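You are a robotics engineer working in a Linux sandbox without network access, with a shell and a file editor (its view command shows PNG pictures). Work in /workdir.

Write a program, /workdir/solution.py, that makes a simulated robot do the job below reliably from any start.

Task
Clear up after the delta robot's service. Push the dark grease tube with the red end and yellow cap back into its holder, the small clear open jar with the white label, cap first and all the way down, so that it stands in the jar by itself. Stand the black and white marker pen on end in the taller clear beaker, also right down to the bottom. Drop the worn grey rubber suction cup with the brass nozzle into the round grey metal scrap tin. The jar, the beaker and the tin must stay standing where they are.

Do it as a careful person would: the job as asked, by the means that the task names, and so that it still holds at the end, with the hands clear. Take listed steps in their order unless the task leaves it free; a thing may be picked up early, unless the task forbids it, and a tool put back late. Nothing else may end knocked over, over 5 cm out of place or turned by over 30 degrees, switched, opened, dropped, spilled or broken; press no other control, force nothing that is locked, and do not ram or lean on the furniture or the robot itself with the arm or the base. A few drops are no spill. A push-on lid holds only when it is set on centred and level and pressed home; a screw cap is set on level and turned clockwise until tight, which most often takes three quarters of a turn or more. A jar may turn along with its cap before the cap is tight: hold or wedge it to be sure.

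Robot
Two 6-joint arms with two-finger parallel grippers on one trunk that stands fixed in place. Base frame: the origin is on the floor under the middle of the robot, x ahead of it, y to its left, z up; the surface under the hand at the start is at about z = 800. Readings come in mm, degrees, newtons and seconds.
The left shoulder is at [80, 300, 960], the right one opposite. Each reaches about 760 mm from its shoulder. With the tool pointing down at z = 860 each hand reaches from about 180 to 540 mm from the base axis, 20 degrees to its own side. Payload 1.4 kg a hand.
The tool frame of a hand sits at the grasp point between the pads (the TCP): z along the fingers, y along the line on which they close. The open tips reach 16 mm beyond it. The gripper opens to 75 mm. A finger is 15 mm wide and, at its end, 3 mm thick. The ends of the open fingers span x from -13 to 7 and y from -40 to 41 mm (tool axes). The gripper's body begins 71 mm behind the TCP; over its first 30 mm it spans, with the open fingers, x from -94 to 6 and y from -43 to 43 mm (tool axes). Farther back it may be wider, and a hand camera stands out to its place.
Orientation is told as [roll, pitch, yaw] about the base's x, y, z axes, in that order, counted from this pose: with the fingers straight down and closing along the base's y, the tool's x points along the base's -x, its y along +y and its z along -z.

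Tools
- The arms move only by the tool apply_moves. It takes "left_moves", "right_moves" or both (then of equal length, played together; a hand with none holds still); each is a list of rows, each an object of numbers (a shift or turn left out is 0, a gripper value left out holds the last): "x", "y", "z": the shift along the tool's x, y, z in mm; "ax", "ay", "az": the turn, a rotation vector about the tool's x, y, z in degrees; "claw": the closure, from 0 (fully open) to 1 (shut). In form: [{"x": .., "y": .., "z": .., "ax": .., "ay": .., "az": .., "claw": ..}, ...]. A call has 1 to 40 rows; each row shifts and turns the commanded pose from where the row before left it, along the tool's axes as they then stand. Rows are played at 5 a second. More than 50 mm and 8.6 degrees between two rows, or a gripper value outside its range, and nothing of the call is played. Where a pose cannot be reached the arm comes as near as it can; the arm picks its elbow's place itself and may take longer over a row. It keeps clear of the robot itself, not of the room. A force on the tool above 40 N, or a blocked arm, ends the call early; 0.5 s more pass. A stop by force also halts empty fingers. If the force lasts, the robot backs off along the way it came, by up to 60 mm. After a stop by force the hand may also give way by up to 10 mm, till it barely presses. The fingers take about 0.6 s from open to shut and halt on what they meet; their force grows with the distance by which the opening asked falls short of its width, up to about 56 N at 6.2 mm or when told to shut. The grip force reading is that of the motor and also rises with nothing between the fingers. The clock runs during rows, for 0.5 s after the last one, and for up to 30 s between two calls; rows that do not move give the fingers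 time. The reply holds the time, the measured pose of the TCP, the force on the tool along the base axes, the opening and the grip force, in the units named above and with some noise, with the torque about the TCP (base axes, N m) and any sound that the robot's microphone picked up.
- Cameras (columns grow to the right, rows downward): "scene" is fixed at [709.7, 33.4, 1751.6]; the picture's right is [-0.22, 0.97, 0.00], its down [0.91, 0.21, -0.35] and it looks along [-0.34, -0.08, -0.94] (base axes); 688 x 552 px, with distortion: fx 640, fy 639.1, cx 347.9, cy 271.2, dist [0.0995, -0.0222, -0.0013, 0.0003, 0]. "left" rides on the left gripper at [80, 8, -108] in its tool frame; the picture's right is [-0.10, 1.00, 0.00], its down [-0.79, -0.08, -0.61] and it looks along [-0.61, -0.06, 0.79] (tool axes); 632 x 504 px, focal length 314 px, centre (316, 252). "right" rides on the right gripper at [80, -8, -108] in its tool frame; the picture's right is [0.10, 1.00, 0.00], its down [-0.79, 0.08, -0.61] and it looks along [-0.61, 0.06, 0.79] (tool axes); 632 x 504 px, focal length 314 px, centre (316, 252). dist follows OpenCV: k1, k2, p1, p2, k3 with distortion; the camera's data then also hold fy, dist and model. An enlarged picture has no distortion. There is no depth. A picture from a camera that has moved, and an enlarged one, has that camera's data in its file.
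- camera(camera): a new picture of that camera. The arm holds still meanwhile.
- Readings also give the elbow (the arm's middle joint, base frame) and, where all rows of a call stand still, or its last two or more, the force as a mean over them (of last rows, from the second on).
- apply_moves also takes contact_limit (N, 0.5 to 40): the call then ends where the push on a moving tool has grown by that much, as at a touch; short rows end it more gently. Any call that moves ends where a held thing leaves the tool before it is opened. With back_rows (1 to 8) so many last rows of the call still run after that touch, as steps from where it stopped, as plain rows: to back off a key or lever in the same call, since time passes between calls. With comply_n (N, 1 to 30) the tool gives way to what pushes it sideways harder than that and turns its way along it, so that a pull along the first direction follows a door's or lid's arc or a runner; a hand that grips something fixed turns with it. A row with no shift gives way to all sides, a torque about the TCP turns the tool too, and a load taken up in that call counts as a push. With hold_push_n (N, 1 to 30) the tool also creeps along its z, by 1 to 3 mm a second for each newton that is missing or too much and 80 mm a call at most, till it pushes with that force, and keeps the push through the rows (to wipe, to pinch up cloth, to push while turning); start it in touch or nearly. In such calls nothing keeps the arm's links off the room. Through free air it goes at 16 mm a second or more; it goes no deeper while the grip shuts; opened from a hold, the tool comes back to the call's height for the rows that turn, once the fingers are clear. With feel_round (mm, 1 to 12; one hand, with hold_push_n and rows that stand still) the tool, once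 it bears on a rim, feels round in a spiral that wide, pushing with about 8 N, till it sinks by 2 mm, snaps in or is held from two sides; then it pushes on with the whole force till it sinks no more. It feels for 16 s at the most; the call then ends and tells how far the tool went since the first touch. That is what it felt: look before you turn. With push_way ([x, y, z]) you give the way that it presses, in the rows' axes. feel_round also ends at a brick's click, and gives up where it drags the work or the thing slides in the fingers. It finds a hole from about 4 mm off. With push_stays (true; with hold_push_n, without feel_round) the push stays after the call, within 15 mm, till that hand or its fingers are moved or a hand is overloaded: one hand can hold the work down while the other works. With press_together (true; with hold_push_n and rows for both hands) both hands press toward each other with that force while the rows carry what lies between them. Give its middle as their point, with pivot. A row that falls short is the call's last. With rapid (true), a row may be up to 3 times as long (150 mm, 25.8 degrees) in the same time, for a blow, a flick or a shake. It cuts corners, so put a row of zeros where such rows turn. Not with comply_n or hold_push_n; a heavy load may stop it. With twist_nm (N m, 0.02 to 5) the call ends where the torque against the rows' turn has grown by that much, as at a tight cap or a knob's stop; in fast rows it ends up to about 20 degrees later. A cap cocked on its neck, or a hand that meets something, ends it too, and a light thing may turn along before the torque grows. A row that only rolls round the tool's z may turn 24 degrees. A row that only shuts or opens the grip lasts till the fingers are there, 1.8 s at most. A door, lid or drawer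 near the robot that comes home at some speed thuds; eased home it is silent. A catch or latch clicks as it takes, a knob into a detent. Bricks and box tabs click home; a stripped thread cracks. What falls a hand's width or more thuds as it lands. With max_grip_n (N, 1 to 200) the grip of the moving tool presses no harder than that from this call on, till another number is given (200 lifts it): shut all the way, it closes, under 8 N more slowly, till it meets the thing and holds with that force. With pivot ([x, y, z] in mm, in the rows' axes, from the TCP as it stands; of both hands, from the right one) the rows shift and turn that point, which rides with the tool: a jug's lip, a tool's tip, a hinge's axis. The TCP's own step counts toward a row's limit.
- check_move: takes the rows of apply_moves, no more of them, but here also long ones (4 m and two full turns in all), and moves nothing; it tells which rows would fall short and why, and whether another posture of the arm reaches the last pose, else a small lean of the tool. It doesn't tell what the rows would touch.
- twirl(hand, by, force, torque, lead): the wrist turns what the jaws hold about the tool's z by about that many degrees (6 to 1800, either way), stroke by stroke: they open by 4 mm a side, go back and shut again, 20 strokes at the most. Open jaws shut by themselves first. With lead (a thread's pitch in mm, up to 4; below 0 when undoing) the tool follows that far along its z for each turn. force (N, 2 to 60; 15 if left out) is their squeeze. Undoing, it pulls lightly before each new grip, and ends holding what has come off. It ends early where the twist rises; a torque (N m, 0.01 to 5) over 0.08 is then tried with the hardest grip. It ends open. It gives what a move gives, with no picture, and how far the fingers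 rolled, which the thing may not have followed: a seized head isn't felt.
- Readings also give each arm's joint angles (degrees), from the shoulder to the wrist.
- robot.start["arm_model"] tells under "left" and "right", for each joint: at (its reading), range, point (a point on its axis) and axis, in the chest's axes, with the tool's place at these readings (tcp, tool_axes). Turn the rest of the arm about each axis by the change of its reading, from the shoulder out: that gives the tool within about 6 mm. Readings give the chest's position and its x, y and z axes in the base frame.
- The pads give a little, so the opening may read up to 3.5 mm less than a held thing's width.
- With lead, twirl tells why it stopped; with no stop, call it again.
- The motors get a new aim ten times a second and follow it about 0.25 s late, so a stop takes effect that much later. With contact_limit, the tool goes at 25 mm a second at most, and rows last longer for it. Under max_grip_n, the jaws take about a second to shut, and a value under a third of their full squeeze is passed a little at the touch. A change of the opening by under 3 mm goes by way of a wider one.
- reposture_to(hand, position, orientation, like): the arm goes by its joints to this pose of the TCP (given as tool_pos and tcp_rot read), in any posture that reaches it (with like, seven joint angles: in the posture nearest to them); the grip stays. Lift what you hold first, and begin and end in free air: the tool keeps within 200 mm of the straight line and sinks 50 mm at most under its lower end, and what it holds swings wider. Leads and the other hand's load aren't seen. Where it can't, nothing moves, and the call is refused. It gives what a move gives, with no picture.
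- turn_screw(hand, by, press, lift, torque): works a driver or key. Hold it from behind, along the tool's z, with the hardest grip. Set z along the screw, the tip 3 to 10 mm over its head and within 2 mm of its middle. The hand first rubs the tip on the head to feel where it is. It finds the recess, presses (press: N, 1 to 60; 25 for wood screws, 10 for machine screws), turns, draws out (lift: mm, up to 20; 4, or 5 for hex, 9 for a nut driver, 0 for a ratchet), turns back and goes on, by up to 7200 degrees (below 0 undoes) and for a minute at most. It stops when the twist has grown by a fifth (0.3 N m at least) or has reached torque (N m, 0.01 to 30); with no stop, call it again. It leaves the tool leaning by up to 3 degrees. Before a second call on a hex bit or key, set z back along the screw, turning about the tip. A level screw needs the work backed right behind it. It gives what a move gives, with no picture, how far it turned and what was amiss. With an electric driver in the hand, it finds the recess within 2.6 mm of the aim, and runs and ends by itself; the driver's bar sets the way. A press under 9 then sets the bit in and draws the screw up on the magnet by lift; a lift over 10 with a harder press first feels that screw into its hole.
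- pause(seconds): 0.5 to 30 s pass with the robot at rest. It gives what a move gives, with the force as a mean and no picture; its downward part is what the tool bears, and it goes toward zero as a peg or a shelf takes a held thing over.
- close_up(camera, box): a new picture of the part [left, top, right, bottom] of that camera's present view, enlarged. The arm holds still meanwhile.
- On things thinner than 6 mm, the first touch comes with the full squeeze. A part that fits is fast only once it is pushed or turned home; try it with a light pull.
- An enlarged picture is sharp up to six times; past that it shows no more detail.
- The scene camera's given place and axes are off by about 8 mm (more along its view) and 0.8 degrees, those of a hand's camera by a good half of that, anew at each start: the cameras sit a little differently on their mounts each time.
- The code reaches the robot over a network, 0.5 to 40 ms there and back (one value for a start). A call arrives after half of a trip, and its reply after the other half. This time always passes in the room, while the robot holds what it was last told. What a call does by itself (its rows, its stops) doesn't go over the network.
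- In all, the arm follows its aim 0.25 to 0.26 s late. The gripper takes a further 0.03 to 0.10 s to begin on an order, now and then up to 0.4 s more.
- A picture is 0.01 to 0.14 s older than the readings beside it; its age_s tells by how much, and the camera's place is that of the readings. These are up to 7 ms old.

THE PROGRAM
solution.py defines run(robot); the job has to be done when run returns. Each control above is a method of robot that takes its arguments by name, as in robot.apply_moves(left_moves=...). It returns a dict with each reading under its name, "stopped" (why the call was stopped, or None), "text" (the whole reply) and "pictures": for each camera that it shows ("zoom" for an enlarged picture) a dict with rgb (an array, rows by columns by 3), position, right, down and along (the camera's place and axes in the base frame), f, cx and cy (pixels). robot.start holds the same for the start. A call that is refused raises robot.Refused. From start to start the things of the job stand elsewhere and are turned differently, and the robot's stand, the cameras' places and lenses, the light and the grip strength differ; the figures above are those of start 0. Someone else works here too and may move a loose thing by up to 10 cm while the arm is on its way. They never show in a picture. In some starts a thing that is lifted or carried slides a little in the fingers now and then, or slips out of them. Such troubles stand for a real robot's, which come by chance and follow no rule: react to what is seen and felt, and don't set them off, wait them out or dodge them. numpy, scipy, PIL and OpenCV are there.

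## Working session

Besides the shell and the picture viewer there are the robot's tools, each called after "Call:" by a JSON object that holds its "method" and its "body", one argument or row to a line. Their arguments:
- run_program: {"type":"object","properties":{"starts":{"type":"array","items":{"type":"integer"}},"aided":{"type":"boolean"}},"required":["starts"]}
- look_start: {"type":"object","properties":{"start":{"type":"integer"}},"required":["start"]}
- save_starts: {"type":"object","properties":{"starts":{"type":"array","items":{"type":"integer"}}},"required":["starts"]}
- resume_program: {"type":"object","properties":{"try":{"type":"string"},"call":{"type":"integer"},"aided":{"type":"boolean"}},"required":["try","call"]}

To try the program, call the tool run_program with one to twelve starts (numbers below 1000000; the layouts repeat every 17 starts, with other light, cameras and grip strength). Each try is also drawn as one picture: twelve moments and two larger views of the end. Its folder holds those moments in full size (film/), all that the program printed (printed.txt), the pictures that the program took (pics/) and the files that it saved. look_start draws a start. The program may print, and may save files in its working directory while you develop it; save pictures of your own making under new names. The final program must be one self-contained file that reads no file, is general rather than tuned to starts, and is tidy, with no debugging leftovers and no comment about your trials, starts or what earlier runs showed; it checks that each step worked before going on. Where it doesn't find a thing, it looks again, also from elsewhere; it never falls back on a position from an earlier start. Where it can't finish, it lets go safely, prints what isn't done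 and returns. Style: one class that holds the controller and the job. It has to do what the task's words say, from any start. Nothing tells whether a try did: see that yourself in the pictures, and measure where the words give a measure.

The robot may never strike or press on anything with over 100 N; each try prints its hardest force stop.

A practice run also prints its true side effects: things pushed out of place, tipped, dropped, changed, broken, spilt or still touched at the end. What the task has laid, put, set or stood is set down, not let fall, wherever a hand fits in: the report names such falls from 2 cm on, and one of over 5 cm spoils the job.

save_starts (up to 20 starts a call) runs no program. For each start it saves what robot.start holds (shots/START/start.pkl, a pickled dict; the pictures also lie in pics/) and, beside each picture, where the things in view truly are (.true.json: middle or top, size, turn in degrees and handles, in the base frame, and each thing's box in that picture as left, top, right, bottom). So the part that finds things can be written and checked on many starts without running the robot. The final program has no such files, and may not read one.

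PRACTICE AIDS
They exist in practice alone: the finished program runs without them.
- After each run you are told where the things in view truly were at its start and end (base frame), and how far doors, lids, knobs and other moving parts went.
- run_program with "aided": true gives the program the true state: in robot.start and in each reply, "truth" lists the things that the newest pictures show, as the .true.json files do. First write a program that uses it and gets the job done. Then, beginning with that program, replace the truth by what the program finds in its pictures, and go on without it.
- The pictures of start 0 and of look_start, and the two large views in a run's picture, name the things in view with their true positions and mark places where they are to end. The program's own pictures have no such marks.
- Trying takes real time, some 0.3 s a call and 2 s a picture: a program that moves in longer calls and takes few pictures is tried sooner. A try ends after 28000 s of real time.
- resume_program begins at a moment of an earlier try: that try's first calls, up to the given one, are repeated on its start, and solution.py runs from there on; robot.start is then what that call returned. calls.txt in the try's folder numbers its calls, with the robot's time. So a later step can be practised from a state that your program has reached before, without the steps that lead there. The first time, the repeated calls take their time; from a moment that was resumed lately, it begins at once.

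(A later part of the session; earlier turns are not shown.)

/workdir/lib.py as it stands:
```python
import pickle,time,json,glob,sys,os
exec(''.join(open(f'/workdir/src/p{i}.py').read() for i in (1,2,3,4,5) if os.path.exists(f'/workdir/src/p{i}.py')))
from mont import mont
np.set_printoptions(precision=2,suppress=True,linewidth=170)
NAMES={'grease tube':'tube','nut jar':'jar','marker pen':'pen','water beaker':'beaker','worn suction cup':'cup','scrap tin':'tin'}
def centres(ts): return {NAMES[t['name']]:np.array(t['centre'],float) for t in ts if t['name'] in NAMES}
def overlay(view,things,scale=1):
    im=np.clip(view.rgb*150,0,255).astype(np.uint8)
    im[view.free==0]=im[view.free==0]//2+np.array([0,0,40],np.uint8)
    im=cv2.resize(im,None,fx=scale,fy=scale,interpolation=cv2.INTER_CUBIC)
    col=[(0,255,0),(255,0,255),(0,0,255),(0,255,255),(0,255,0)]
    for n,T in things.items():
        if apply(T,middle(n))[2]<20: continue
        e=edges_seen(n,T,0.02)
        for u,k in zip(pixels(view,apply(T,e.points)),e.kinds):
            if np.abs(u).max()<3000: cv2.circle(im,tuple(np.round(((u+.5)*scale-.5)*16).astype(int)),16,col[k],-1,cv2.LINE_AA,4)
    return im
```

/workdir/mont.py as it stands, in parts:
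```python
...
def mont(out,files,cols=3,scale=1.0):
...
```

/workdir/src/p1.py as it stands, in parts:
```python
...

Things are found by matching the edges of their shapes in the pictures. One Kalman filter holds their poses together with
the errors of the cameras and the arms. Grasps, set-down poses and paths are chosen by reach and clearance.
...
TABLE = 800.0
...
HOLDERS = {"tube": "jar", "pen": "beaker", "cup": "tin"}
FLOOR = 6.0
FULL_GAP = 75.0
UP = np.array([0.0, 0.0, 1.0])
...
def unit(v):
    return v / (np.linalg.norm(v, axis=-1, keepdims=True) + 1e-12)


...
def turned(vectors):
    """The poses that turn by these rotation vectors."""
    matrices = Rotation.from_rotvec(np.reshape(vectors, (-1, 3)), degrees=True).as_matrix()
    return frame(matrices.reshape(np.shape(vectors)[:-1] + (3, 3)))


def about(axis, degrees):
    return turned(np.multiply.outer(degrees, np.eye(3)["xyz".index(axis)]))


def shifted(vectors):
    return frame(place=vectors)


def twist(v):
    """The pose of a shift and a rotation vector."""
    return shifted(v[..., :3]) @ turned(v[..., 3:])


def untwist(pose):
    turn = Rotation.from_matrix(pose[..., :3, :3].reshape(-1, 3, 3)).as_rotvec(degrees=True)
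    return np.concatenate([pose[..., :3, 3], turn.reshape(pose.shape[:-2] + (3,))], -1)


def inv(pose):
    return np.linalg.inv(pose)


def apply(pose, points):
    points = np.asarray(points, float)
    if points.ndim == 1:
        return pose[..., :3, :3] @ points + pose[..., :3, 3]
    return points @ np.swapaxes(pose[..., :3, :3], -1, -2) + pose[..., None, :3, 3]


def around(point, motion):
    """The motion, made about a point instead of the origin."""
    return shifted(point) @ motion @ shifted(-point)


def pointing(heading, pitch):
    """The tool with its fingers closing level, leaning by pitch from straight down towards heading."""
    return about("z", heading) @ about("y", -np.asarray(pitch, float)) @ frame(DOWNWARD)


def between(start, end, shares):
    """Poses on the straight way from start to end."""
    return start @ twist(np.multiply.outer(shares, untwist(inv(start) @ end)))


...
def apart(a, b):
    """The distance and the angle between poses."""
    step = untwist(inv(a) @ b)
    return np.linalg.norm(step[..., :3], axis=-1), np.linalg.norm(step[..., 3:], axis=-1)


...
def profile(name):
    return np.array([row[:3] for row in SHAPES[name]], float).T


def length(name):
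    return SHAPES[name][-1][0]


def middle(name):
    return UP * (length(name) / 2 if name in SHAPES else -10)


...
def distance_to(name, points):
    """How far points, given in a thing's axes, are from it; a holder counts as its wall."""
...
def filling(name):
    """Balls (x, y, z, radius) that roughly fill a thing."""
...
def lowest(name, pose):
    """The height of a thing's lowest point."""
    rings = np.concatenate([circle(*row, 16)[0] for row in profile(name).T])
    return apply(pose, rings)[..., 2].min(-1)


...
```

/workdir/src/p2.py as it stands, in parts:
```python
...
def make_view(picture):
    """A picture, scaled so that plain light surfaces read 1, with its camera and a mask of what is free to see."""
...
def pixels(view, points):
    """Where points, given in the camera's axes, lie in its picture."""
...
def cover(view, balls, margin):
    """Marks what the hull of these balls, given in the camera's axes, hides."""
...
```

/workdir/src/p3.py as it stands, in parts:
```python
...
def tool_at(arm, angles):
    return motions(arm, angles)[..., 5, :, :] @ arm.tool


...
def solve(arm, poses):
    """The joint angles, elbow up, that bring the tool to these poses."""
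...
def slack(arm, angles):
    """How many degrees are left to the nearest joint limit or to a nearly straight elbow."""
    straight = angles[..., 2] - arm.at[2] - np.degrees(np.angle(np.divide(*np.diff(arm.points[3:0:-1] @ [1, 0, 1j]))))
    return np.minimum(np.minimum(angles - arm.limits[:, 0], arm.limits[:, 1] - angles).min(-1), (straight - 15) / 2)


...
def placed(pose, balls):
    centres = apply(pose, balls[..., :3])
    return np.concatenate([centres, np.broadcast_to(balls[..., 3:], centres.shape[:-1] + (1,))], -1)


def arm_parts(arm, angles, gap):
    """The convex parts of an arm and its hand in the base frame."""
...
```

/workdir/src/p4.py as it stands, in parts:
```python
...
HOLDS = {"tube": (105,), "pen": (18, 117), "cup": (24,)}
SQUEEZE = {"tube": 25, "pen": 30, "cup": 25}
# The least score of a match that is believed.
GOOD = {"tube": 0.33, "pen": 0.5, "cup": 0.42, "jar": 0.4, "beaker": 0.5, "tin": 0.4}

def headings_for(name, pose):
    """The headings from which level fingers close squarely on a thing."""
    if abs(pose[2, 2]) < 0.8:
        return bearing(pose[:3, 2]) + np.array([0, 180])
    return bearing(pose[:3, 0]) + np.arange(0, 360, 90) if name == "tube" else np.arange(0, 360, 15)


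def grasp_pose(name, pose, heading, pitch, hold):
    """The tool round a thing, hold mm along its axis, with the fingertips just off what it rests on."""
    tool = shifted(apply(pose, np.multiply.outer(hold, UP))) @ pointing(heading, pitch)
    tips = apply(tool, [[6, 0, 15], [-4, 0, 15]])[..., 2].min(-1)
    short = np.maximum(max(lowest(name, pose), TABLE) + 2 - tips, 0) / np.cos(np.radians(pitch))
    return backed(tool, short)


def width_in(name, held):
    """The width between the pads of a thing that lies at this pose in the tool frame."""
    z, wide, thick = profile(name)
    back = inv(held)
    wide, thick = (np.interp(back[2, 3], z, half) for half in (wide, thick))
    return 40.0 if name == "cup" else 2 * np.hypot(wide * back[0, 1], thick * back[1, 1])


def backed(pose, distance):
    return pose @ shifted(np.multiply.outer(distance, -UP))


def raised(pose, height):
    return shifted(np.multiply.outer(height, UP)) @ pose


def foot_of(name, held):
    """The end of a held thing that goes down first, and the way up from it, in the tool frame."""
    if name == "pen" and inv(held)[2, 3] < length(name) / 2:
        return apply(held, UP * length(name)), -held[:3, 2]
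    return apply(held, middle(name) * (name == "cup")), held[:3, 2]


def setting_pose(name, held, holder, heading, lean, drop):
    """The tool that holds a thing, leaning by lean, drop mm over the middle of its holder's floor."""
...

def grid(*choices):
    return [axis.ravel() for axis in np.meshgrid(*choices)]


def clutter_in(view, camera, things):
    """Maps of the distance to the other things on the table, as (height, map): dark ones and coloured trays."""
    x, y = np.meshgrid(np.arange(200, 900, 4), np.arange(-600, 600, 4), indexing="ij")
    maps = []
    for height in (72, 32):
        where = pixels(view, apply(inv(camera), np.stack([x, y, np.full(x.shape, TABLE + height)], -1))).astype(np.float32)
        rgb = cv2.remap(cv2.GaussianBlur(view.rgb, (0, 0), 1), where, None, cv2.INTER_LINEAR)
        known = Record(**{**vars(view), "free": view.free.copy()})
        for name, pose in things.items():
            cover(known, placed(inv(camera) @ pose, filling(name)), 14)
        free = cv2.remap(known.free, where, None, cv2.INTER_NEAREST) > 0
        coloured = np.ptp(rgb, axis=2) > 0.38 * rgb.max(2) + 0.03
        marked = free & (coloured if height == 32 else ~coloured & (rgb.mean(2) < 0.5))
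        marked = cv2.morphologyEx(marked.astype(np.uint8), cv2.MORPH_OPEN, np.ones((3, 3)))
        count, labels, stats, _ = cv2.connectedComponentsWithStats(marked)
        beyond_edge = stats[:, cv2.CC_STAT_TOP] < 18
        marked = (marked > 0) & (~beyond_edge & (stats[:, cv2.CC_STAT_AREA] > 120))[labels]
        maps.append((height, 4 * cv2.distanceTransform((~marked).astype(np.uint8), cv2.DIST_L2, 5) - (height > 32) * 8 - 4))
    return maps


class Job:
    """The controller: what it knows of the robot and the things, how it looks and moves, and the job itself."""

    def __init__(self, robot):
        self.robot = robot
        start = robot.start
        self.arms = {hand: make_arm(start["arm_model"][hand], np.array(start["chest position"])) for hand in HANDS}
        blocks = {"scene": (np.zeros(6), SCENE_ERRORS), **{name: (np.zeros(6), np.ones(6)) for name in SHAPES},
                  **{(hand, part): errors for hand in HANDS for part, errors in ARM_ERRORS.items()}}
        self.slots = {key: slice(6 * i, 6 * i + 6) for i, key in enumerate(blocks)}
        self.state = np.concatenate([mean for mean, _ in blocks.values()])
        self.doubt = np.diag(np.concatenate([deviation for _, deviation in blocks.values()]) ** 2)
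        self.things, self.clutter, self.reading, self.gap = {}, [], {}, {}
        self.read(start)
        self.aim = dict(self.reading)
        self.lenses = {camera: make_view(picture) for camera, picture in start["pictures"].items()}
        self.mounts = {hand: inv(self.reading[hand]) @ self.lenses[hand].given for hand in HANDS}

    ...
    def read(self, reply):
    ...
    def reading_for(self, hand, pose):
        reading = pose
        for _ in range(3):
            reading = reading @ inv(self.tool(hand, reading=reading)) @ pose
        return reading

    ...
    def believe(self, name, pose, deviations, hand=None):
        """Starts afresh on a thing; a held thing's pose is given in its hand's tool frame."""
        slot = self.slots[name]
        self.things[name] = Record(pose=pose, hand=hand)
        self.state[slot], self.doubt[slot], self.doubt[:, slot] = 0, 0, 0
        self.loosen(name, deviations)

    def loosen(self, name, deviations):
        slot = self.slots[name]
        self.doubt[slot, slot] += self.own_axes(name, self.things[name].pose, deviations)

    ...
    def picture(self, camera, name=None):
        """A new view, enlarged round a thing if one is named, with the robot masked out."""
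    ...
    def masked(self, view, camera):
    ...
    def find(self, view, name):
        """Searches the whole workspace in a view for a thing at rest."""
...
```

```bash
cd /workdir/src; cat > p5.py <<'E'
    def look(self, camera, *names):
        """Takes a picture, learns from it, and tells for each named thing what check does."""
        view = self.picture(camera)
        self.learn(view, skip=names)
        return [self.check(view, name) for name in names]

    def search(self, name, view):
        """Looks for a thing in a view of the scene, then in a new one, then from each free hand held over the table."""
        if self.find(view, name) or self.find(self.picture("scene"), name):
            return True
        for hand, side in HANDS.items():
            if not self.load(hand):
                for heading in (45, 15):
                    self.travel(hand, shifted([400, side * (300 - 5 * heading), 1070]) @ pointing(-side * heading, 30), FULL_GAP)
                    view = self.picture(hand)
                    self.learn(view)
                    if self.find(view, name):
                        break
                self.park(hand)
                if name in self.things or self.find(self.picture("scene"), name):
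                    return True
        return False

    def survey(self, *needed):
        """Brings the things on the table up to date; the needed ones have to be found."""
        view = self.picture("scene")
        loose = [name for name in ("jar", "tin", "cup", "pen", "tube", "beaker") if name not in self.put_away]
        for name in loose:
            if name not in self.things or not self.things[name].hand and self.check(view, name) == "gone":
                self.find(view, name)
        for name in needed:
            if name not in self.things and not self.search(name, view):
                raise RuntimeError(f"the {name} is not to be seen")
        self.clutter = clutter_in(view, self.camera("scene"), {name: self.pose(name) for name in self.things})

    def is_inside(self, name):
        """Whether a thing is seen down in its holder."""
        holder = HOLDERS[name]
        poses, deviations = poses_inside(name, self.pose(holder))
        before = self.things.pop(name, None)
        for camera in ("scene", *HANDS):
            view = self.picture(camera, holder)
            for score, pose in self.candidates(view, name, poses, deviations)[:1]:
                if score > GOOD[name] and lies_inside(name, pose, self.pose(holder)):
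                    self.believe(name, pose, (3, 3, 3, 3, 3, 3))
                    return True
        if before:
            self.things[name] = before
        return False

    # Moving

    def room(self, hand, tools, gap, load=None):
        """The clearance of an arm and its load at these tool poses; a degree of slack in the joints counts as 2 mm."""
        arm = self.arms[hand]
        angles = solve(arm, tools)
        room = 2 * slack(arm, angles - self.state[self.slots[hand, "zeros"]])
        reached = room > 0
        if not reached.any():
            return room
        parts = arm_parts(arm, angles[reached], gap)
        if load:
            parts.append(placed(tools[reached] @ load[1], filling(load[0])))
        balls = np.concatenate(parts, -2)
        points, (x, y, z, radii) = balls[..., :3], np.moveaxis(balls, -1, 0)
        clear = np.minimum(z - TABLE + 12 * (radii < 6), np.hypot(np.maximum(430 - x, 0), np.maximum(430 - abs(y), 0)))
        for name, thing in self.things.items():
            if thing.hand != hand:
                clear = np.minimum(clear, distance_to(name, apply(inv(self.pose(name)), points)))
        for height, distances in self.clutter:
            cells = np.clip((points[..., :2] - MAP_CORNER) // MAP_CELL, 0, np.subtract(distances.shape, 1)).astype(int)
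            beside = np.maximum(distances[cells[..., 0], cells[..., 1]], 0)
            clear = np.minimum(clear, np.hypot(beside, np.maximum(z - TABLE - height, 0)))
        other = self.tool(other_hand(hand))
        for centre, radius in (([-10, 0, -20], 60), ([-44, 0, -110], 85), ([84, 0, -113], 35)):
            clear = np.minimum(clear, np.linalg.norm(points - apply(other, centre), axis=-1) - radius)
        room[reached] = np.minimum(room[reached], (clear - radii).min(-1))
        return room

    def play(self, hand, aims, gap=None, rest=1, **options):
        """Sends the arm through these aims; gives why it stopped early, or None."""
        steps = untwist(inv(np.stack([self.aim[hand], *aims])[:-1]) @ aims)
        rows = [dict(zip(("x", "y", "z", "ax", "ay", "az"), step.tolist())) for step in steps] + [{} for _ in range(rest)]
        if gap is not None:
            rows[0]["claw"] = float(np.clip(1 - gap / FULL_GAP, 0, 1))
        for first in range(0, len(rows), 40):
            reply = self.robot.apply_moves(**{hand + "_moves": rows[first:first + 40]}, **options)
            self.read(reply)
            if reply["stopped"]:
                self.aim[hand] = self.reading[hand]
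                return reply["stopped"]
        self.aim[hand] = aims[-1]
        return None

    def follow(self, hand, path, pace, gap=None, exact=True):
        """Takes the tool along true poses at pace mm a row, then corrects for the soft joints if it has to be exact."""
        wanted = self.reading_for(hand, path[-1])
        shifts, angles = apart(path[:-1], path[1:])
        way = np.r_[0, np.cumsum(np.maximum(shifts, 5 * angles) + 1e-6)]
        lead = inv(self.reading[hand]) @ self.aim[hand] if way[-1] < 120 else np.eye(4)
        aims = path @ between(inv(path[0]) @ self.aim[hand], inv(path[-1]) @ wanted @ lead, way / way[-1])
        ramp = np.minimum(np.arange(1, way[-1] // pace + 3), 2.5)
        marks = np.cumsum(np.minimum(ramp, ramp[::-1]))
        places = np.interp(marks / marks[-1] * way[-1], way, np.arange(len(way)))
        before = np.minimum(places.astype(int), len(way) - 2)
        stopped = self.play(hand, aims[before] @ twist((places - before)[:, None] * untwist(inv(aims[before]) @ aims[before + 1])), gap)
        for _ in range(3 if exact else 0):
            shift, angle = apart(self.reading[hand], wanted)
            if stopped or shift < 1.2 and angle < 0.8 or shift > 20 or angle > 6:
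                break
            stopped = self.play(hand, (self.aim[hand] @ inv(self.reading[hand]) @ wanted)[None])
        if stopped or apart(self.reading[hand], wanted)[0] > 20:
            raise RuntimeError(f"the {hand} arm did not get where it should: {stopped or 'it fell short'}")

    def go(self, hand, goal, pace=12, **options):
        self.follow(hand, between(self.tool(hand), goal, np.array([0, 1])), pace, **options)

    def travel(self, hand, goal, gap=None):
        """Goes to a pose by the shortest of many arcs that keeps clear of everything."""
        arm, load, shares = self.arms[hand], self.load(hand), np.linspace(0, 1, 33)
        ends = np.stack([self.tool(hand), goal])
        line = tool_at(arm, np.linspace(*solve(arm, ends), len(shares)))
        line = line @ between(*(inv(line[[0, -1]]) @ ends), shares)
        width = self.gap[hand] if load else max(self.gap[hand], gap or 0)
        first, last = self.room(hand, ends, width, load)
        wanted = np.minimum(np.minimum(first + 100 * shares, last + 100 * (1 - shares)) - 2, 28)
        early, late, back, aside = grid(*[(0, 30, 70, 130, 200)] * 2, (0, -50, -120), (0, -90, 90))
        order = np.argsort(early + late + 1.5 * abs(back) + 2 * abs(aside))
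        humps = 6.75 * np.stack([shares * (1 - shares) ** 2, shares ** 2 * (1 - shares)])
        best = np.inf, None
        for batch in np.array_split(order, 9):
            level = np.multiply.outer(np.c_[back, aside][batch], humps.sum(0) / 1.69)
            paths = shifted(np.stack([level[:, 0], level[:, 1], np.c_[early, late][batch] @ humps], -1)) @ line
            lacks = np.maximum(wanted - self.room(hand, paths, width, load), 0).max(1).round()
            best = min(best, (lacks.min(), paths[lacks.argmin()]), key=lambda entry: entry[0])
            if best[0] == 0:
                break
        if best[0] > 18:
            raise RuntimeError(f"there is no clear way for the {hand} arm")
        self.follow(hand, best[1], 18 if load else 28, gap, exact=False)

    def park(self, hand):
        """Takes a hand out of the way, to where its camera overlooks the table."""
        goal = shifted([255, 280 * HANDS[hand], 1000]) @ pointing(-35 * HANDS[hand], 42)
        if apart(self.tool(hand), goal)[0] > 25:
            self.travel(hand, goal, None if self.load(hand) else FULL_GAP)

    def set_gap(self, hand, gap, force=200):
        self.play(hand, self.aim[hand][None], gap, rest=3, max_grip_n=force)

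    # The job

    def settings(self, hand, name, held):
        """The ways to set a held thing into its holder, as (cost, heading, lean, drop), cheapest first."""
        holder = self.pose(HOLDERS[name])
        heading, lean, drop = grid(np.arange(-120, 121, 10), *SETTINGS[name])
        tools = setting_pose(name, held, holder, heading, lean, drop)
        rise = length(HOLDERS[name]) + HOVER - drop
        gap = width_in(name, held) + RELEASE[name]
        room = self.room(hand, np.stack([tools, raised(tools, rise / 2), raised(tools, rise), withdrawn(tools)]), gap).min(0)
        costs = crowding(room) + 0.12 * drop + abs(lean) * (0.06 if name == "cup" else 0.5) + self.strain(hand, tools)
        return [(costs[i], heading[i], lean[i], drop[i]) for i in np.argsort(costs) if room[i] > 3]

    def strain(self, hand, tools):
        """A small cost for a wrist that is swung or rolled far."""
        angles = solve(self.arms[hand], tools) - self.arms[hand].at
        return 0.03 * abs(angles[..., 4]) + 0.015 * abs(angles[..., 5])

    def grasps(self, hand, name):
        """The ways to take a thing, cheapest first."""
        pose = self.pose(name)
        heading, pitch, hold = grid(headings_for(name, pose), np.arange(-45, 61, 5), HOLDS[name])
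        tools = grasp_pose(name, pose, heading, pitch, hold)
        helds = inv(tools) @ pose
        widths = np.array([width_in(name, held) for held in helds])
        gaps, room = np.minimum(widths.round() + 32, FULL_GAP), np.zeros(len(tools))
        for gap in np.unique(gaps):
            room[gaps == gap] = self.room(hand, backed(tools[gaps == gap], [[0], [25], [STANDOFF]]), gap).min(0)
        costs = crowding(room) + self.strain(hand, tools) + 0.3 * widths
        costs += 0.1 * abs(pitch - (40 if abs(pose[2, 2]) > 0.8 else 0))
        return [Record(cost=costs[i], hand=hand, heading=heading[i], pitch=pitch[i], hold=hold[i], gap=gaps[i], held=helds[i])
                for i in np.argsort(costs) if room[i] > 3]

    def choose_grasp(self, name):
        """The grasp that is cheapest together with the setting down that it allows."""
        best, onward = (np.inf, None), {}
        for grasp in sorted((grasp for hand in HANDS for grasp in self.grasps(hand, name)), key=lambda grasp: grasp.cost):
            if grasp.cost >= best[0]:
                break
            key = grasp.hand, grasp.hold, *np.round(grasp.held[:3, 2], 2)
            if key not in onward:
                onward[key] = min(self.settings(grasp.hand, name, grasp.held), default=[np.inf])[0]
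            best = min(best, (grasp.cost + onward[key], grasp), key=lambda entry: entry[0])
        if best[1] is None:
            raise RuntimeError(f"no grasp leads from the {name} to the {HOLDERS[name]}")
        return best[1]

    def grasp_now(self, name, grasp):
        """The pose of a grasp on the thing as it is now believed to lie."""
        pose = self.pose(name)
        heading = min(headings_for(name, pose), key=lambda heading: abs((heading - grasp.heading + 180) % 360 - 180))
        return grasp_pose(name, pose, heading, grasp.pitch, grasp.hold)

    def pick(self, name, grasp):
        """Closes in on a thing step by step, looking before each, takes it and lifts it."""
        hand = grasp.hand
        planned = self.grasp_now(name, grasp)
        self.travel(hand, backed(planned, STANDOFF), grasp.gap)
        for distance in (STANDOFF, 30, 0, 0):
            status, = self.look(hand, name)
            if distance == STANDOFF and status != "there":
                status, = self.look("scene", name)
            goal = self.grasp_now(name, grasp)
            shift, angle = apart(planned, goal)
            if status == "gone" or shift > (12 if distance == 0 else 40) or angle > 15:
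                raise RuntimeError(f"the {name} is no longer where it was")
            planned = goal
            if apart(self.tool(hand), backed(goal, distance))[0] > (8 if distance else 1.5):
                self.go(hand, backed(goal, distance), exact=distance < STANDOFF)
        width = width_in(name, grasp.held)
        self.set_gap(hand, width + 12)
        self.set_gap(hand, 0, SQUEEZE[name])
        if not width * 0.45 - 2 < self.gap[hand] < width + 10:
            self.set_gap(hand, grasp.gap)
            raise RuntimeError(f"the fingers did not close on the {name}")
        self.believe(name, centred(inv(self.tool(hand)) @ self.pose(name)), (2, 1, 2, 2, 3, 2), hand)
        self.go(hand, raised(self.tool(hand), 35), exact=False)

    def check_load(self, hand, name):
        """Makes sure that a thing is still held, and sees how it lies in the fingers now."""
        if self.gap[hand] < 1.5:
            del self.things[name]
            raise RuntimeError(f"the {name} has slipped out")
        self.loosen(name, (1, 0.2, 1, 0.5, 2, 0.5))
        view = self.picture(hand)
        self.check(view, name)
        return view

    def check_holder(self, view, holder):
        """Makes sure from a hand's view and the other cameras that a holder is where it is believed to be."""
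        before = self.pose(holder)
        self.learn(view, skip=[name for name, thing in self.things.items() if thing.hand or name == holder])
        statuses = [self.check(view, holder), *self.look(other_hand(view.camera), holder), *self.look("scene", holder)]
        gone = statuses[2] == "gone" or "gone" in statuses and "there" not in statuses and holder != "beaker"
        if gone or apart(before, self.pose(holder))[0] > 15:
            raise RuntimeError(f"the {holder} is no longer where it was")

    def place(self, hand, name):
        """Brings a held thing over its holder, lowers it in step by step, looking before each, and lets go."""
        holder = HOLDERS[name]
        self.check_load(hand, name)
        ways = self.settings(hand, name, self.load(hand)[1])
        if not ways:
            raise RuntimeError(f"the {name} cannot be brought into the {holder} as it is held")
        _, heading, lean, drop = ways[0]

        def target(height):
            return setting_pose(name, self.load(hand)[1], self.pose(holder), heading, lean, height)

        rim = length(holder) - FLOOR
        self.travel(hand, target(rim + HOVER))
        for height in (rim + 8, max(rim - 25, drop), drop):
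            self.check_holder(self.check_load(hand, name), holder)
            if height > rim:
                self.go(hand, target(rim + HOVER), exact=False)
            self.go(hand, target(height - PRESS * (height == 0)), pace=8, exact=height > 0)
        self.check_load(hand, name)
        self.release(hand, name)

    def release(self, hand, name):
        pose = self.pose(name)
        self.set_gap(hand, self.gap[hand] + RELEASE[name])
        self.believe(name, pose, (4, 4, 3, 5, 5, 5))
        self.go(hand, withdrawn(self.tool(hand)), exact=False)

    def recover(self):
        """Backs the hands away from whatever they are near."""
        for hand in HANDS:
            load, tool = self.load(hand), self.tool(hand)
            if load and self.gap[hand] < 1.5:
                del self.things[load[0]]
            elif load:
                self.go(hand, raised(tool, max(TABLE + 125 - lowest(load[0], self.pose(load[0])), 1)), exact=False)
                continue
            if tool[0, 3] > 290 or tool[2, 3] < 970:
                self.go(hand, withdrawn(tool), exact=False)
            self.park(hand)

    def stow(self, name):
        """Gets one thing into its holder and sees that it is there; gives what stood in the way if that fails."""
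        trouble = f"the {name} is not seen in the {HOLDERS[name]}"
        for attempt in range(6):
            try:
                if attempt:
                    self.recover()
                hand = self.things[name].hand if name in self.things else None
                self.survey(HOLDERS[name], *[name] * (not hand))
                if not hand:
                    grasp = self.choose_grasp(name)
                    hand = grasp.hand
                    self.pick(name, grasp)
                self.place(hand, name)
                self.park(hand)
                if self.is_inside(name):
                    self.put_away.add(name)
                    return None
            except (RuntimeError, self.robot.Refused) as error:
                trouble = str(error)
                print("TROUBLE", trouble)
        return trouble

    def run(self):
        for hand in HANDS:
            view = make_view(self.robot.start["pictures"][hand])
            view.camera = hand
            found = self.fit(view, "fingers")
            if found.score > 0.5:
                self.absorb(view, "fingers", found)
        for hand in HANDS:
            self.go(hand, shifted([-100, 0, 10]) @ self.tool(hand), pace=25, exact=False)
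            self.park(hand)
        self.survey()
        for hand in HANDS:
            self.look(hand)
        for name, holder in HOLDERS.items():
            trouble = self.stow(name)
            if trouble:
                print(f"Not done: the {name} is not in the {holder}: {trouble}.")


def run(robot):
    Job(robot).run()
E
python3 - <<'E'
s=open('p4.py').read()
s=s.replace('''# The least score''','''# How a thing may lean and how far over its holder's floor it may be let go, and how much the fingers then open.
SETTINGS = {"tube": ((0,), (0,)), "pen": ((-15, -7, 0, 7, 15), (0,)), "cup": (range(-90, 91, 10), (8, 20, 32, 45, 60))}
RELEASE = {"tube": 30, "pen": 24, "cup": 14}
STANDOFF, HOVER, PRESS = 70, 25, 3
MAP_CORNER, MAP_CELL = np.array([200, -600]), 4
# The least score''')
s=s.replace('GOOD = {"tube": 0.33, "pen": 0.5, "cup": 0.42, "jar": 0.4, "beaker": 0.5, "tin": 0.4}','GOOD = {"tube": 0.42, "pen": 0.55, "cup": 0.45, "jar": 0.4, "beaker": 0.6, "tin": 0.38}')
s=s.replace('''def foot_of(''','''def withdrawn(tool):
    return raised(backed(tool, 55), 12)


def centred(held):
    """A thing's pose in the tool frame once the fingers have drawn it squarely between them."""
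    crossing = apply(held, UP * inv(held)[2, 3])
    squared = turned(np.degrees(np.cross(held[:3, 2], unit(held[:3, 2] * [1, 0, 1]))))
    return shifted([0, -crossing[1], 0]) @ around(crossing, squared) @ held


def foot_of(''')
s=s.replace('''def grid(''','''def poses_inside(name, holder):
    """The poses that a thing may take in its holder, and the deviations round them."""
    ways = about("z", np.arange(0, 360, 45))
    if name == "tube":
        poses, deviations = about("z", np.arange(0, 180, 30)), (4, 4, 1, 4, 4, 10)
    elif name == "pen":
        poses = np.r_[np.eye(4)[None], ways @ shifted([-11, 0, 3]) @ about("y", 21)]
        poses, deviations = np.r_[poses, poses @ around(middle(name), about("x", 180))], (6, 6, 1, 5, 5, 1)
    else:
        poses = np.r_[np.eye(4)[None], ways @ about("x", 103), ways[::2] @ about("x", 150)] @ shifted(-middle(name))
        poses, deviations = raised(poses, 3 - lowest(name, poses)), (8, 8, 3, 12, 12, 12)
    return shifted(holder[:3, 3] + UP * FLOOR) @ poses, deviations


def lies_inside(name, pose, holder):
    """Whether a thing at this pose is down in its holder: the tube on its cap, the pen on end."""
    ends = apply(pose, np.outer([0, length(name)], UP)) - holder[:3, 3]
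    foot = ends.mean(0) if name == "cup" else ends[ends[:, 2].argmin() * (name == "pen")]
    down = lowest(name, pose) - holder[2, 3] < FLOOR + 15
    return down and np.linalg.norm(foot[:2]) < profile(HOLDERS[name])[1, 0] - 5 and (name == "cup" or abs(pose[2, 2]) > 0.8)


def crowding(room):
    """The cost of little clearance."""
    return np.maximum(22 - room, 0) ** 2 / 15


def other_hand(hand):
    return "left" if hand == "right" else "right"


def grid(''')
s=s.replace("self.things, self.clutter, self.reading, self.gap = {}, [], {}, {}","self.things, self.put_away, self.clutter, self.reading, self.gap = {}, set(), [], {}, {}")
s=s.replace("x, y = np.meshgrid(np.arange(200, 900, 4), np.arange(-600, 600, 4), indexing=\"ij\")","x, y = MAP_CORNER[:, None, None] + MAP_CELL * np.mgrid[:175, :300]")
s=s.replace("maps.append((height, 4 * cv2","maps.append((height, MAP_CELL * cv2")
s=s.replace("count, labels, stats, _ =","_, labels, stats, _ =")
open('p4.py','w').write(s)
E
cd /workdir; cat > devtail.py <<'E'


# ---- development harness ----
import pickle as _pickle, time as _time, traceback as _tb, builtins as _b
np.set_printoptions(precision=1, suppress=True, linewidth=200)
_NAMES = {'grease tube': 'tube', 'nut jar': 'jar', 'marker pen': 'pen', 'water beaker': 'beaker', 'worn suction cup': 'cup', 'scrap tin': 'tin'}
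_lines = []
def note(*a): _lines.append(' '.join(str(x) for x in a))
def print(*a):
    note('PRINT', *a); _b.print(len(_spy.log) - 1, *a)


class Spy:
    def __init__(s, robot):
        s.r = robot; s.Refused = robot.Refused; s.log = [('start', None, robot.start)]; s.truth = {}
        s.start = robot.start; s.take(robot.start)
    def take(s, o):
        for t in o.get('truth', []):
            if t['name'] in _NAMES: s.truth[_NAMES[t['name']]] = t
    def __getattr__(s, name):
        def call(**k):
            o = getattr(s.r, name)(**k); s.take(o)
            c = dict(o); c.pop('text', None)
            if o.get('pictures'):
                c['pictures'] = {a: {**p, 'rgb': None} for a, p in o['pictures'].items()}
            s.log.append((name, k, c)); n = len(s.log) - 1
            if name == 'apply_moves':
                h = 'left' if 'left_moves' in k else 'right'
                extra = [l for l in o['text'].split('\n') if not l.startswith(('left', 'right', 'chest', 'time'))]
                note(f'#{n} move', h, len(k[h + '_moves']), 'rows t', o['time'], 'pos', np.array(o[h + '_tool_pos']), 'F', np.array(o[h + '_force']), 'gap', o[h + '_finger_gap'], o[h + '_finger_force'], o['stopped'] or '', extra or '')
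            else: note(f'#{n}', name, k)
            return o
        return call


class Dev(Job):
    def err(s, name):
        t = _spy.truth.get(name)
        if t is None or name not in s.things: return ''
        p = s.pose(name)
        return f"err {apply(p, middle(name)) - t['centre']} tilt {np.degrees(np.arccos(np.clip(p[2, 2], -1, 1))):.0f}/{t['tilt']}"
    def fit(s, view, name, leeway=None):
        f = super().fit(view, name, leeway)
        if f.seen > 0.2: s.fits = getattr(s, 'fits', []) + [f"{name}{'+' if leeway else ''} {f.score:.2f}/{f.seen:.2f}"]
        return f
    def flush(s):
        r = ' '.join(getattr(s, 'fits', [])); s.fits = []; return r
    def absorb(s, view, name, found, gate=30):
        r = super().absorb(view, name, found, gate)
        if not r: note('     gated', name)
        return r
    def learn(s, view, skip=()):
        super().learn(view, skip); note('     learn', view.camera, s.flush())
    def check(s, view, name):
        r = super().check(view, name); note('     check', view.camera, r, s.flush(), s.err(name)); return r
    def confirm(s, camera, name, pose, dev):
        r = super().confirm(camera, name, pose, dev); note('     confirm', name, r, apply(pose, middle(name)), s.err(name)); return r
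    def candidates(s, view, name, poses, dev):
        r = super().candidates(view, name, poses, dev); note('     cands', name, [(round(float(a), 2), *[int(v) for v in apply(p, middle(name))]) for a, p in r[:4]]); return r
    def is_inside(s, name):
        r = super().is_inside(name); note('INSIDE', name, r, s.err(name)); return r
    def choose_grasp(s, name):
        t = _time.process_time(); g = super().choose_grasp(name)
        note('GRASP', name, {k: (round(float(v), 1) if k != 'hand' else v) for k, v in vars(g).items() if k != 'held'}, np.array(s.settings(g.hand, name, g.held)[0]), f'{_time.process_time() - t:.1f}s'); return g
    def follow(s, hand, path, pace, *a, **k):
        try: super().follow(hand, path, pace, *a, **k)
        finally: note('     reached', hand, 'off', untwist(inv(path[-1]) @ s.tool(hand)), 'lead', untwist(inv(s.reading[hand]) @ s.aim[hand]))
    def release(s, hand, name):
        note('RELEASE', name, s.err(name), 'truth', _spy.truth.get(name, {}).get('centre'), 'holder', s.err(HOLDERS[name])); super().release(hand, name)


def run(robot):
    global _spy
    _spy = Spy(robot); t = _time.process_time()
    try:
        Dev(_spy).run()
    except Exception:
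        note(_tb.format_exc()); _b.print(_tb.format_exc()[-900:])
    _b.print('calls', len(_spy.log), 'cpu', round(_time.process_time() - t))
    open('notes.txt', 'w').write('\n'.join(_lines))
    _spy.log[0] = ('start', None, {**robot.start, 'pictures': {a: {**p, 'rgb': None} for a, p in robot.start['pictures'].items()}})
    _pickle.dump(_spy.log, open('log.pkl', 'wb'))
E
cat > build.sh <<'E'
#!/bin/bash
cd /workdir; cat src/p1.py src/p2.py src/p3.py src/p4.py src/p5.py > solution.py
[ "$1" = final ] || cat devtail.py >> solution.py
python3 -c "import ast;ast.parse(open('/workdir/solution.py').read())"
E
chmod +x build.sh; ./build.sh
cat > tp.py <<'E'
from lib import *
def true_pose(t):
    n=NAMES[t['name']]; c=np.array(t['centre'],float)
    R=about('z',t['yaw']+180)@about('y',90) if n=='pen' else about('z',t['yaw'])
    return shifted(c)@R@shifted(-middle(n))
def world(s):
    st=pickle.load(open(f'shots/{s}/start.pkl','rb'))
    t=json.load(open(glob.glob(f'shots/{s}/pics/*scene.true.json')[0])); t=t if isinstance(t,list) else t['things']
    j=Job(Record(start=st)); v=j.masked(make_view(st['pictures']['scene']),'scene')
    for x in t:
        if x['name'] in NAMES: j.believe(NAMES[x['name']],true_pose(x),np.ones(6))
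    j.clutter=clutter_in(v,j.camera('scene'),{n:j.pose(n) for n in j.things})
    for h in HANDS: j.reading[h]=shifted([255, 280 * HANDS[h], 1000]) @ pointing(-35 * HANDS[h], 42)
    return j,v
if __name__=='__main__':
  for s in map(int,sys.argv[1:]):
    j,v=world(s); line=f'{s}:'
    for n,h in HOLDERS.items():
        t0=time.time()
        try:
            g=j.choose_grasp(n); w=j.settings(g.hand,n,g.held)[0]
            line+=f' {n} {g.hand} c{g.cost:.0f} h{g.heading:.0f} p{g.pitch} {g.hold} -> c{w[0]:.0f} h{w[1]} l{w[2]} d{w[3]} ({time.time()-t0:.0f}s) |'
        except (RuntimeError,KeyError) as e: line+=f' {n} {e} |'
        j.believe(n,raised(shifted(j.pose(h)[:3,3]),6),np.ones(6))
    print(line,flush=True)
E
python3 tp.py $(seq 0 16)
```

```text
0: tube right c10 h90 p40 105 -> c0 h40 l0 d0 (0s) | pen right c12 h90 p-10 117 -> c0 h20 l0 d0 (0s) | cup right c16 h15 p40 24 -> c9 h40 l-10 d60 (2s) |
1: tube right c11 h90 p50 105 -> c0 h40 l0 d0 (0s) | pen right c11 h90 p-5 117 -> c1 h20 l0 d0 (0s) | cup right c16 h0 p40 24 -> c9 h40 l-30 d45 (2s) |
2: tube right c11 h90 p50 105 -> c0 h40 l0 d0 (0s) | pen right c11 h90 p-5 117 -> c1 h30 l0 d0 (0s) | cup right c17 h15 p45 24 -> c9 h20 l-10 d60 (1s) |
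3: tube right c11 h90 p50 105 -> c0 h40 l0 d0 (0s) | pen right c11 h90 p-5 117 -> c1 h30 l0 d0 (0s) | cup right c26 h30 p20 24 -> c10 h0 l-50 d45 (0s) |
4: tube right c11 h90 p50 105 -> c0 h40 l0 d0 (0s) | pen right c11 h90 p-5 117 -> c1 h40 l0 d0 (0s) | cup right c18 h60 p45 24 -> c8 h20 l0 d60 (2s) |
5: tube right c11 h90 p50 105 -> c0 h40 l0 d0 (0s) | pen right c11 h90 p-5 117 -> c1 h30 l0 d0 (0s) | cup right c16 h15 p40 24 -> c9 h10 l-30 d45 (1s) |
6: tube right c11 h90 p50 105 -> c0 h40 l0 d0 (0s) | pen right c11 h90 p-5 117 -> c1 h30 l0 d0 (0s) | cup right c17 h345 p40 24 -> c8 h20 l-30 d45 (1s) |
7: tube right c11 h90 p60 105 -> c0 h50 l0 d0 (0s) | pen right c11 h90 p0 117 -> c3 h0 l0 d0 (0s) | cup left c23 h315 p50 24 -> c8 h0 l0 d60 (1s) |
8: tube right c11 h90 p60 105 -> c0 h50 l0 d0 (0s) | pen right c11 h90 p0 117 -> c2 h20 l0 d0 (0s) | cup right c16 h30 p45 24 -> c8 h30 l0 d60 (4s) |
9: tube right c11 h90 p50 105 -> c0 h40 l0 d0 (0s) | pen right c11 h90 p-5 117 -> c1 h30 l0 d0 (0s) | cup right c16 h15 p45 24 -> c8 h30 l-10 d60 (3s) |
10: tube right c11 h90 p50 105 -> c0 h40 l0 d0 (0s) | pen right c11 h90 p-5 117 -> c1 h30 l0 d0 (0s) | cup right c16 h15 p40 24 -> c8 h20 l-20 d60 (2s) |
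11: tube right c11 h90 p60 105 -> c0 h50 l0 d0 (0s) | pen right c11 h90 p0 117 -> c3 h-10 l0 d0 (0s) | cup right c16 h15 p40 24 -> c8 h30 l-30 d45 (2s) |
12: tube right c11 h90 p50 105 -> c0 h40 l0 d0 (0s) | pen right c11 h90 p-5 117 -> c1 h30 l0 d0 (0s) | cup right c16 h15 p40 24 -> c9 h10 l-20 d60 (1s) |
13: tube left c11 h-90 p40 105 -> c0 h-30 l0 d0 (0s) | pen right c11 h90 p0 117 -> c3 h40 l0 d0 (0s) | cup right c16 h15 p40 24 -> c10 h40 l-30 d60 (1s) |
14: tube right c11 h90 p50 105 -> c0 h40 l0 d0 (0s) | pen right c11 h90 p-5 117 -> c1 h30 l0 d0 (0s) | cup right c16 h15 p40 24 -> c8 h40 l0 d60 (2s) |
15: tube right c11 h90 p60 105 -> c0 h50 l0 d0 (0s) | pen right c11 h90 p0 117 -> c3 h50 l0 d0 (0s) | cup right c16 h15 p40 24 -> c8 h20 l-30 d45 (1s) |
16: tube right c11 h90 p50 105 -> c0 h40 l0 d0 (0s) | pen right c11 h90 p-5 117 -> c1 h30 l0 d0 (0s) | cup right c21 h90 p15 24 -> c9 h20 l-50 d45 (1s) |<string>:727: RuntimeWarning: overflow encountered in multiply
```

```bash
cd /workdir; python3 - <<'E'
s=open('src/p4.py').read()
s=s.replace("maps.append((height, MAP_CELL * cv2.distanceTransform((~marked).astype(np.uint8), cv2.DIST_L2, 5) - (height > 32) * 8 - 4))","cells = np.minimum(cv2.distanceTransform((~marked).astype(np.uint8), cv2.DIST_L2, 5), 100)\n        maps.append((height, MAP_CELL * cells - (4 if height == 32 else 12)))")
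open('src/p4.py','w').write(s)
s=open('src/p5.py').read()
s=s.replace('''"""A small cost for a wrist that is swung or rolled far."""''','''"""A small cost for an arm that reaches far, or whose wrist is swung or rolled far."""''')
s=s.replace("return 0.03 * abs(angles[..., 4]) + 0.015 * abs(angles[..., 5])","return 0.03 * abs(angles[..., 4]) + 0.015 * abs(angles[..., 5]) - 0.05 * angles[..., 2]")
s=s.replace("- 0.05 * angles[..., 2]","+ 0.05 * np.maximum(15 - angles[..., 2], 0)")
s=s.replace("0.12 * drop","0.25 * drop")
open('src/p5.py','w').write(s)
E
cat > tc.py <<'E'
from tp import *
out=[]
for s in map(int,sys.argv[1:]):
    j,v=world(s); cam=j.camera('scene')
    x, y = MAP_CORNER[:, None, None] + MAP_CELL * np.mgrid[:175, :300]
    where = pixels(v, apply(inv(cam), np.stack([x, y, np.full(x.shape, 840)], -1))).astype(np.float32)
    im=np.clip(cv2.remap(v.rgb,where,None,cv2.INTER_LINEAR)*150,0,255).astype(np.uint8)
    for (h,d),c in zip(j.clutter,((255,255,0),(0,255,0))):
        m=(d<=0).astype(np.uint8); im[m>cv2.erode(m,np.ones((3,3)))]=c
    out.append(im)
mont('tmp/a.png',out,4,1.15)
E
python3 tc.py $(seq 0 23); python3 tp.py 0 1 3 7 8 13 16
```

```text
0: tube left c11 h-90 p40 105 -> c1 h-30 l0 d0 (0s) | pen right c13 h90 p-5 117 -> c1 h30 l0 d0 (0s) | cup right c16 h15 p40 24 -> c17 h40 l-30 d45 (2s) |
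1: tube left c11 h-90 p40 105 -> c0 h-30 l0 d0 (0s) | pen right c14 h270 p-10 18 -> c0 h20 l0 d0 (0s) | cup right c16 h0 p40 24 -> c17 h40 l-30 d45 (2s) |
3: tube left c11 h-90 p40 105 -> c0 h-30 l0 d0 (0s) | pen right c14 h270 p-10 18 -> c0 h30 l0 d0 (0s) | cup right c27 h15 p25 24 -> c20 h0 l-40 d45 (0s) |
7: tube left c13 h-90 p20 105 -> c1 h-20 l0 d0 (0s) | pen right c13 h90 p0 117 -> c3 h0 l0 d0 (0s) | cup left c25 h315 p50 24 -> c17 h10 l-20 d45 (2s) |
8: tube left c13 h-90 p20 105 -> c1 h-20 l0 d0 (0s) | pen right c13 h90 p0 117 -> c2 h20 l0 d0 (0s) | cup right c16 h30 p40 24 -> c15 h10 l-30 d45 (3s) |
13: tube left c12 h-90 p40 105 -> c1 h-30 l0 d0 (0s) | pen right c14 h270 p-10 18 -> c0 h30 l0 d0 (0s) | cup right c16 h15 p40 24 -> c19 h40 l-30 d45 (1s) |
16: tube left c11 h-90 p40 105 -> c0 h-30 l0 d0 (0s) | pen right c13 h270 p-5 18 -> c1 h30 l0 d0 (0s) | cup right c22 h90 p15 24 -> c17 h20 l-50 d45 (1s) |
```

View /workdir/tmp/a.png

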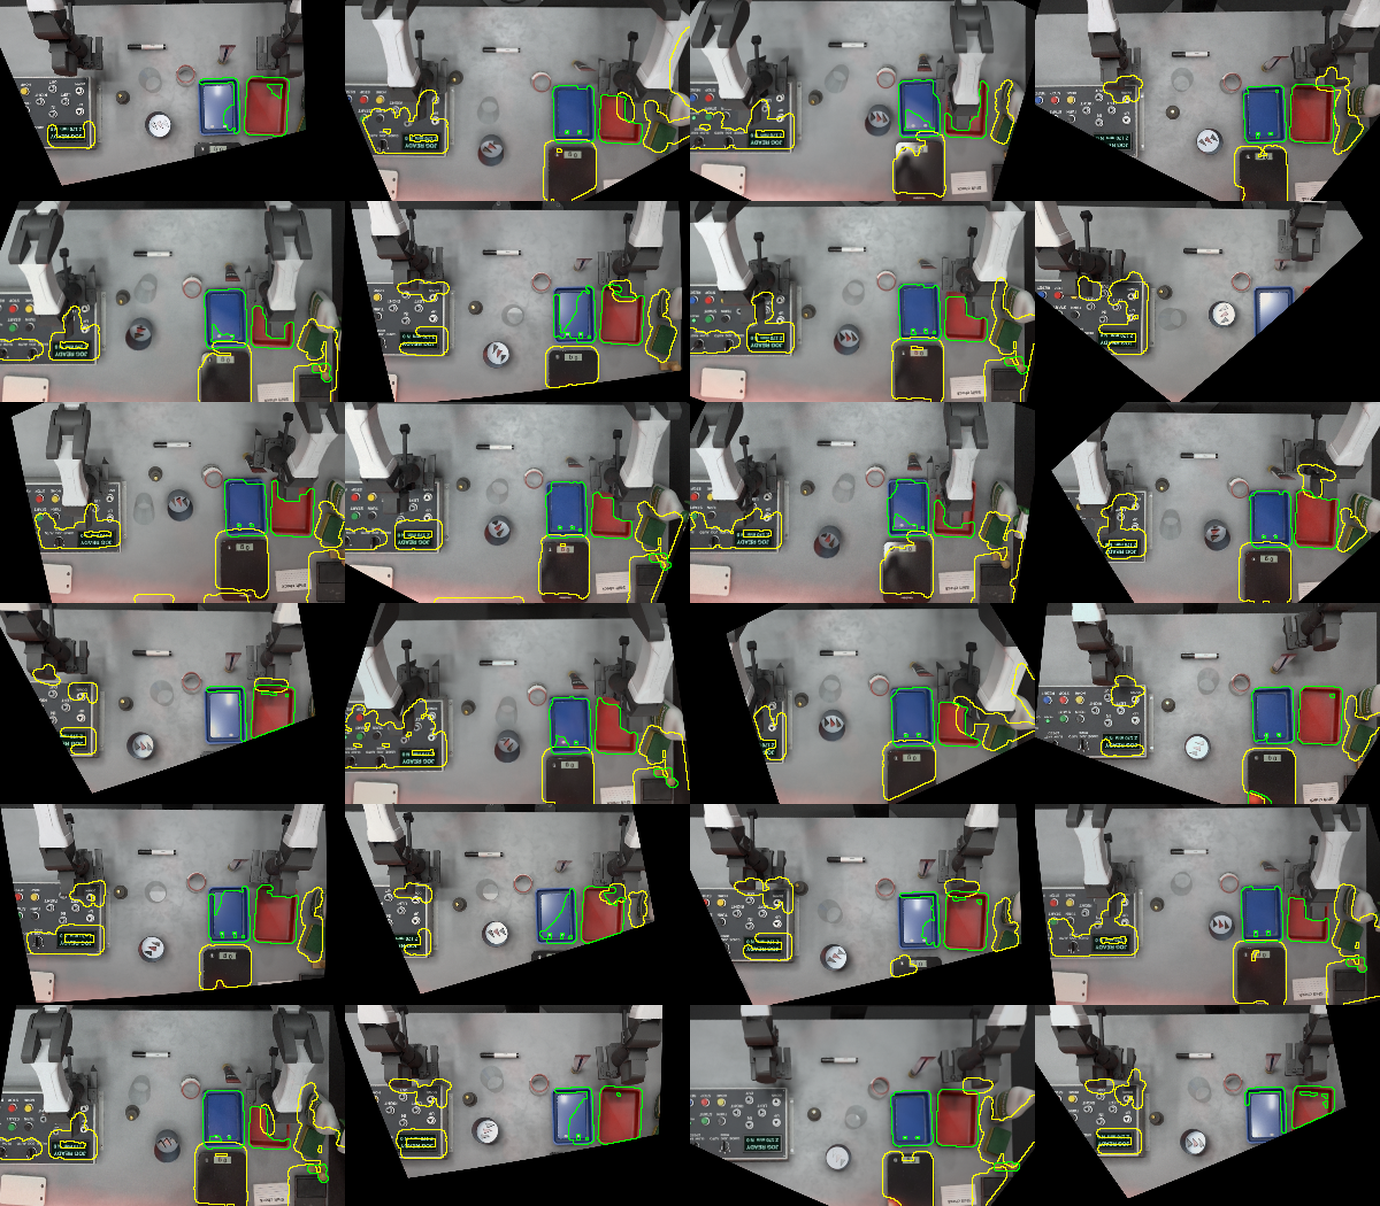

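```bash
cd /workdir; python3 - <<'E'
s=open('src/p4.py').read()
old=s[s.index("def clutter_in("):s.index("class Job:")]
new='''def hulls(marked):
    """The filled hulls of the large patches in a map, leaving out what reaches the table's near edge."""
    filled = np.zeros(marked.shape, np.uint8)
    contours = cv2.findContours(marked.astype(np.uint8), cv2.RETR_EXTERNAL, cv2.CHAIN_APPROX_SIMPLE)[0]
    for hull in map(cv2.convexHull, contours):
        if hull[:, 0, 1].min() > 5 and cv2.contourArea(hull) > 200:
            cv2.fillConvexPoly(filled, hull, 1)
    return filled


def clutter_in(view, camera, things):
    """The distances to what else stands on the table, as (height, map): low coloured trays, and all that has edges."""
    x, y = MAP_CORNER[:, None, None] + MAP_CELL * np.mgrid[:150, :300]
    view = Record(**{**vars(view), "free": cv2.erode(view.free, np.ones((7, 7)))})
    for name, pose in things.items():
        cover(view, placed(inv(camera) @ pose, filling(name)), 16)
    smooth = cv2.GaussianBlur(view.rgb, (0, 0), 1)
    coloured = (np.ptp(smooth, axis=2) > 0.38 * smooth.max(2) + 0.03) & (smooth.argmax(2) != 1)
    sharp = cv2.morphologyEx(np.log(smooth.mean(2) + 0.1), cv2.MORPH_GRADIENT, np.ones((3, 3))) > 0.16
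    marks = np.dstack([coloured, sharp]).astype(np.uint8) * view.free[..., None]

    def level(height):
        where = pixels(view, apply(inv(camera), np.stack([x, y, np.full(x.shape, TABLE + height)], -1)))
        seen = cv2.remap(marks, where.astype(np.float32), None, cv2.INTER_NEAREST)
        trays = hulls(cv2.morphologyEx(seen[..., 0], cv2.MORPH_OPEN, np.ones((3, 3))))
        return trays, hulls(cv2.morphologyEx(seen[..., 1], cv2.MORPH_CLOSE, np.ones((3, 3))) > cv2.dilate(trays, np.ones((9, 9))))

    footprints = {32: level(25)[0], 72: level(0)[1] & level(65)[1]}
    return [(height, MAP_CELL * (np.minimum(cv2.distanceTransform(1 - footprint, cv2.DIST_L2, 5), 100) - 1))
            for height, footprint in footprints.items()]


'''
s=s.replace(old,new).replace("np.array([200, -600]), 4","np.array([320, -600]), 4")
open('src/p4.py','w').write(s)
s=open('tc.py').read().replace(":175",":150").replace("((255,255,0),(0,255,0))","((0,255,0),(255,255,0))")
s=s.replace("j,v=world(s); cam","j,v=world(s)\n    for n in list(j.things):\n        j.check(v,n)\n    j.clutter=clutter_in(v,j.camera('scene'),{n:j.pose(n) for n in j.things}); cam").replace("840","865")
open('tc.py','w').write(s)
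E
python3 tc.py $(seq 0 23)
```

```text
(no output)
```

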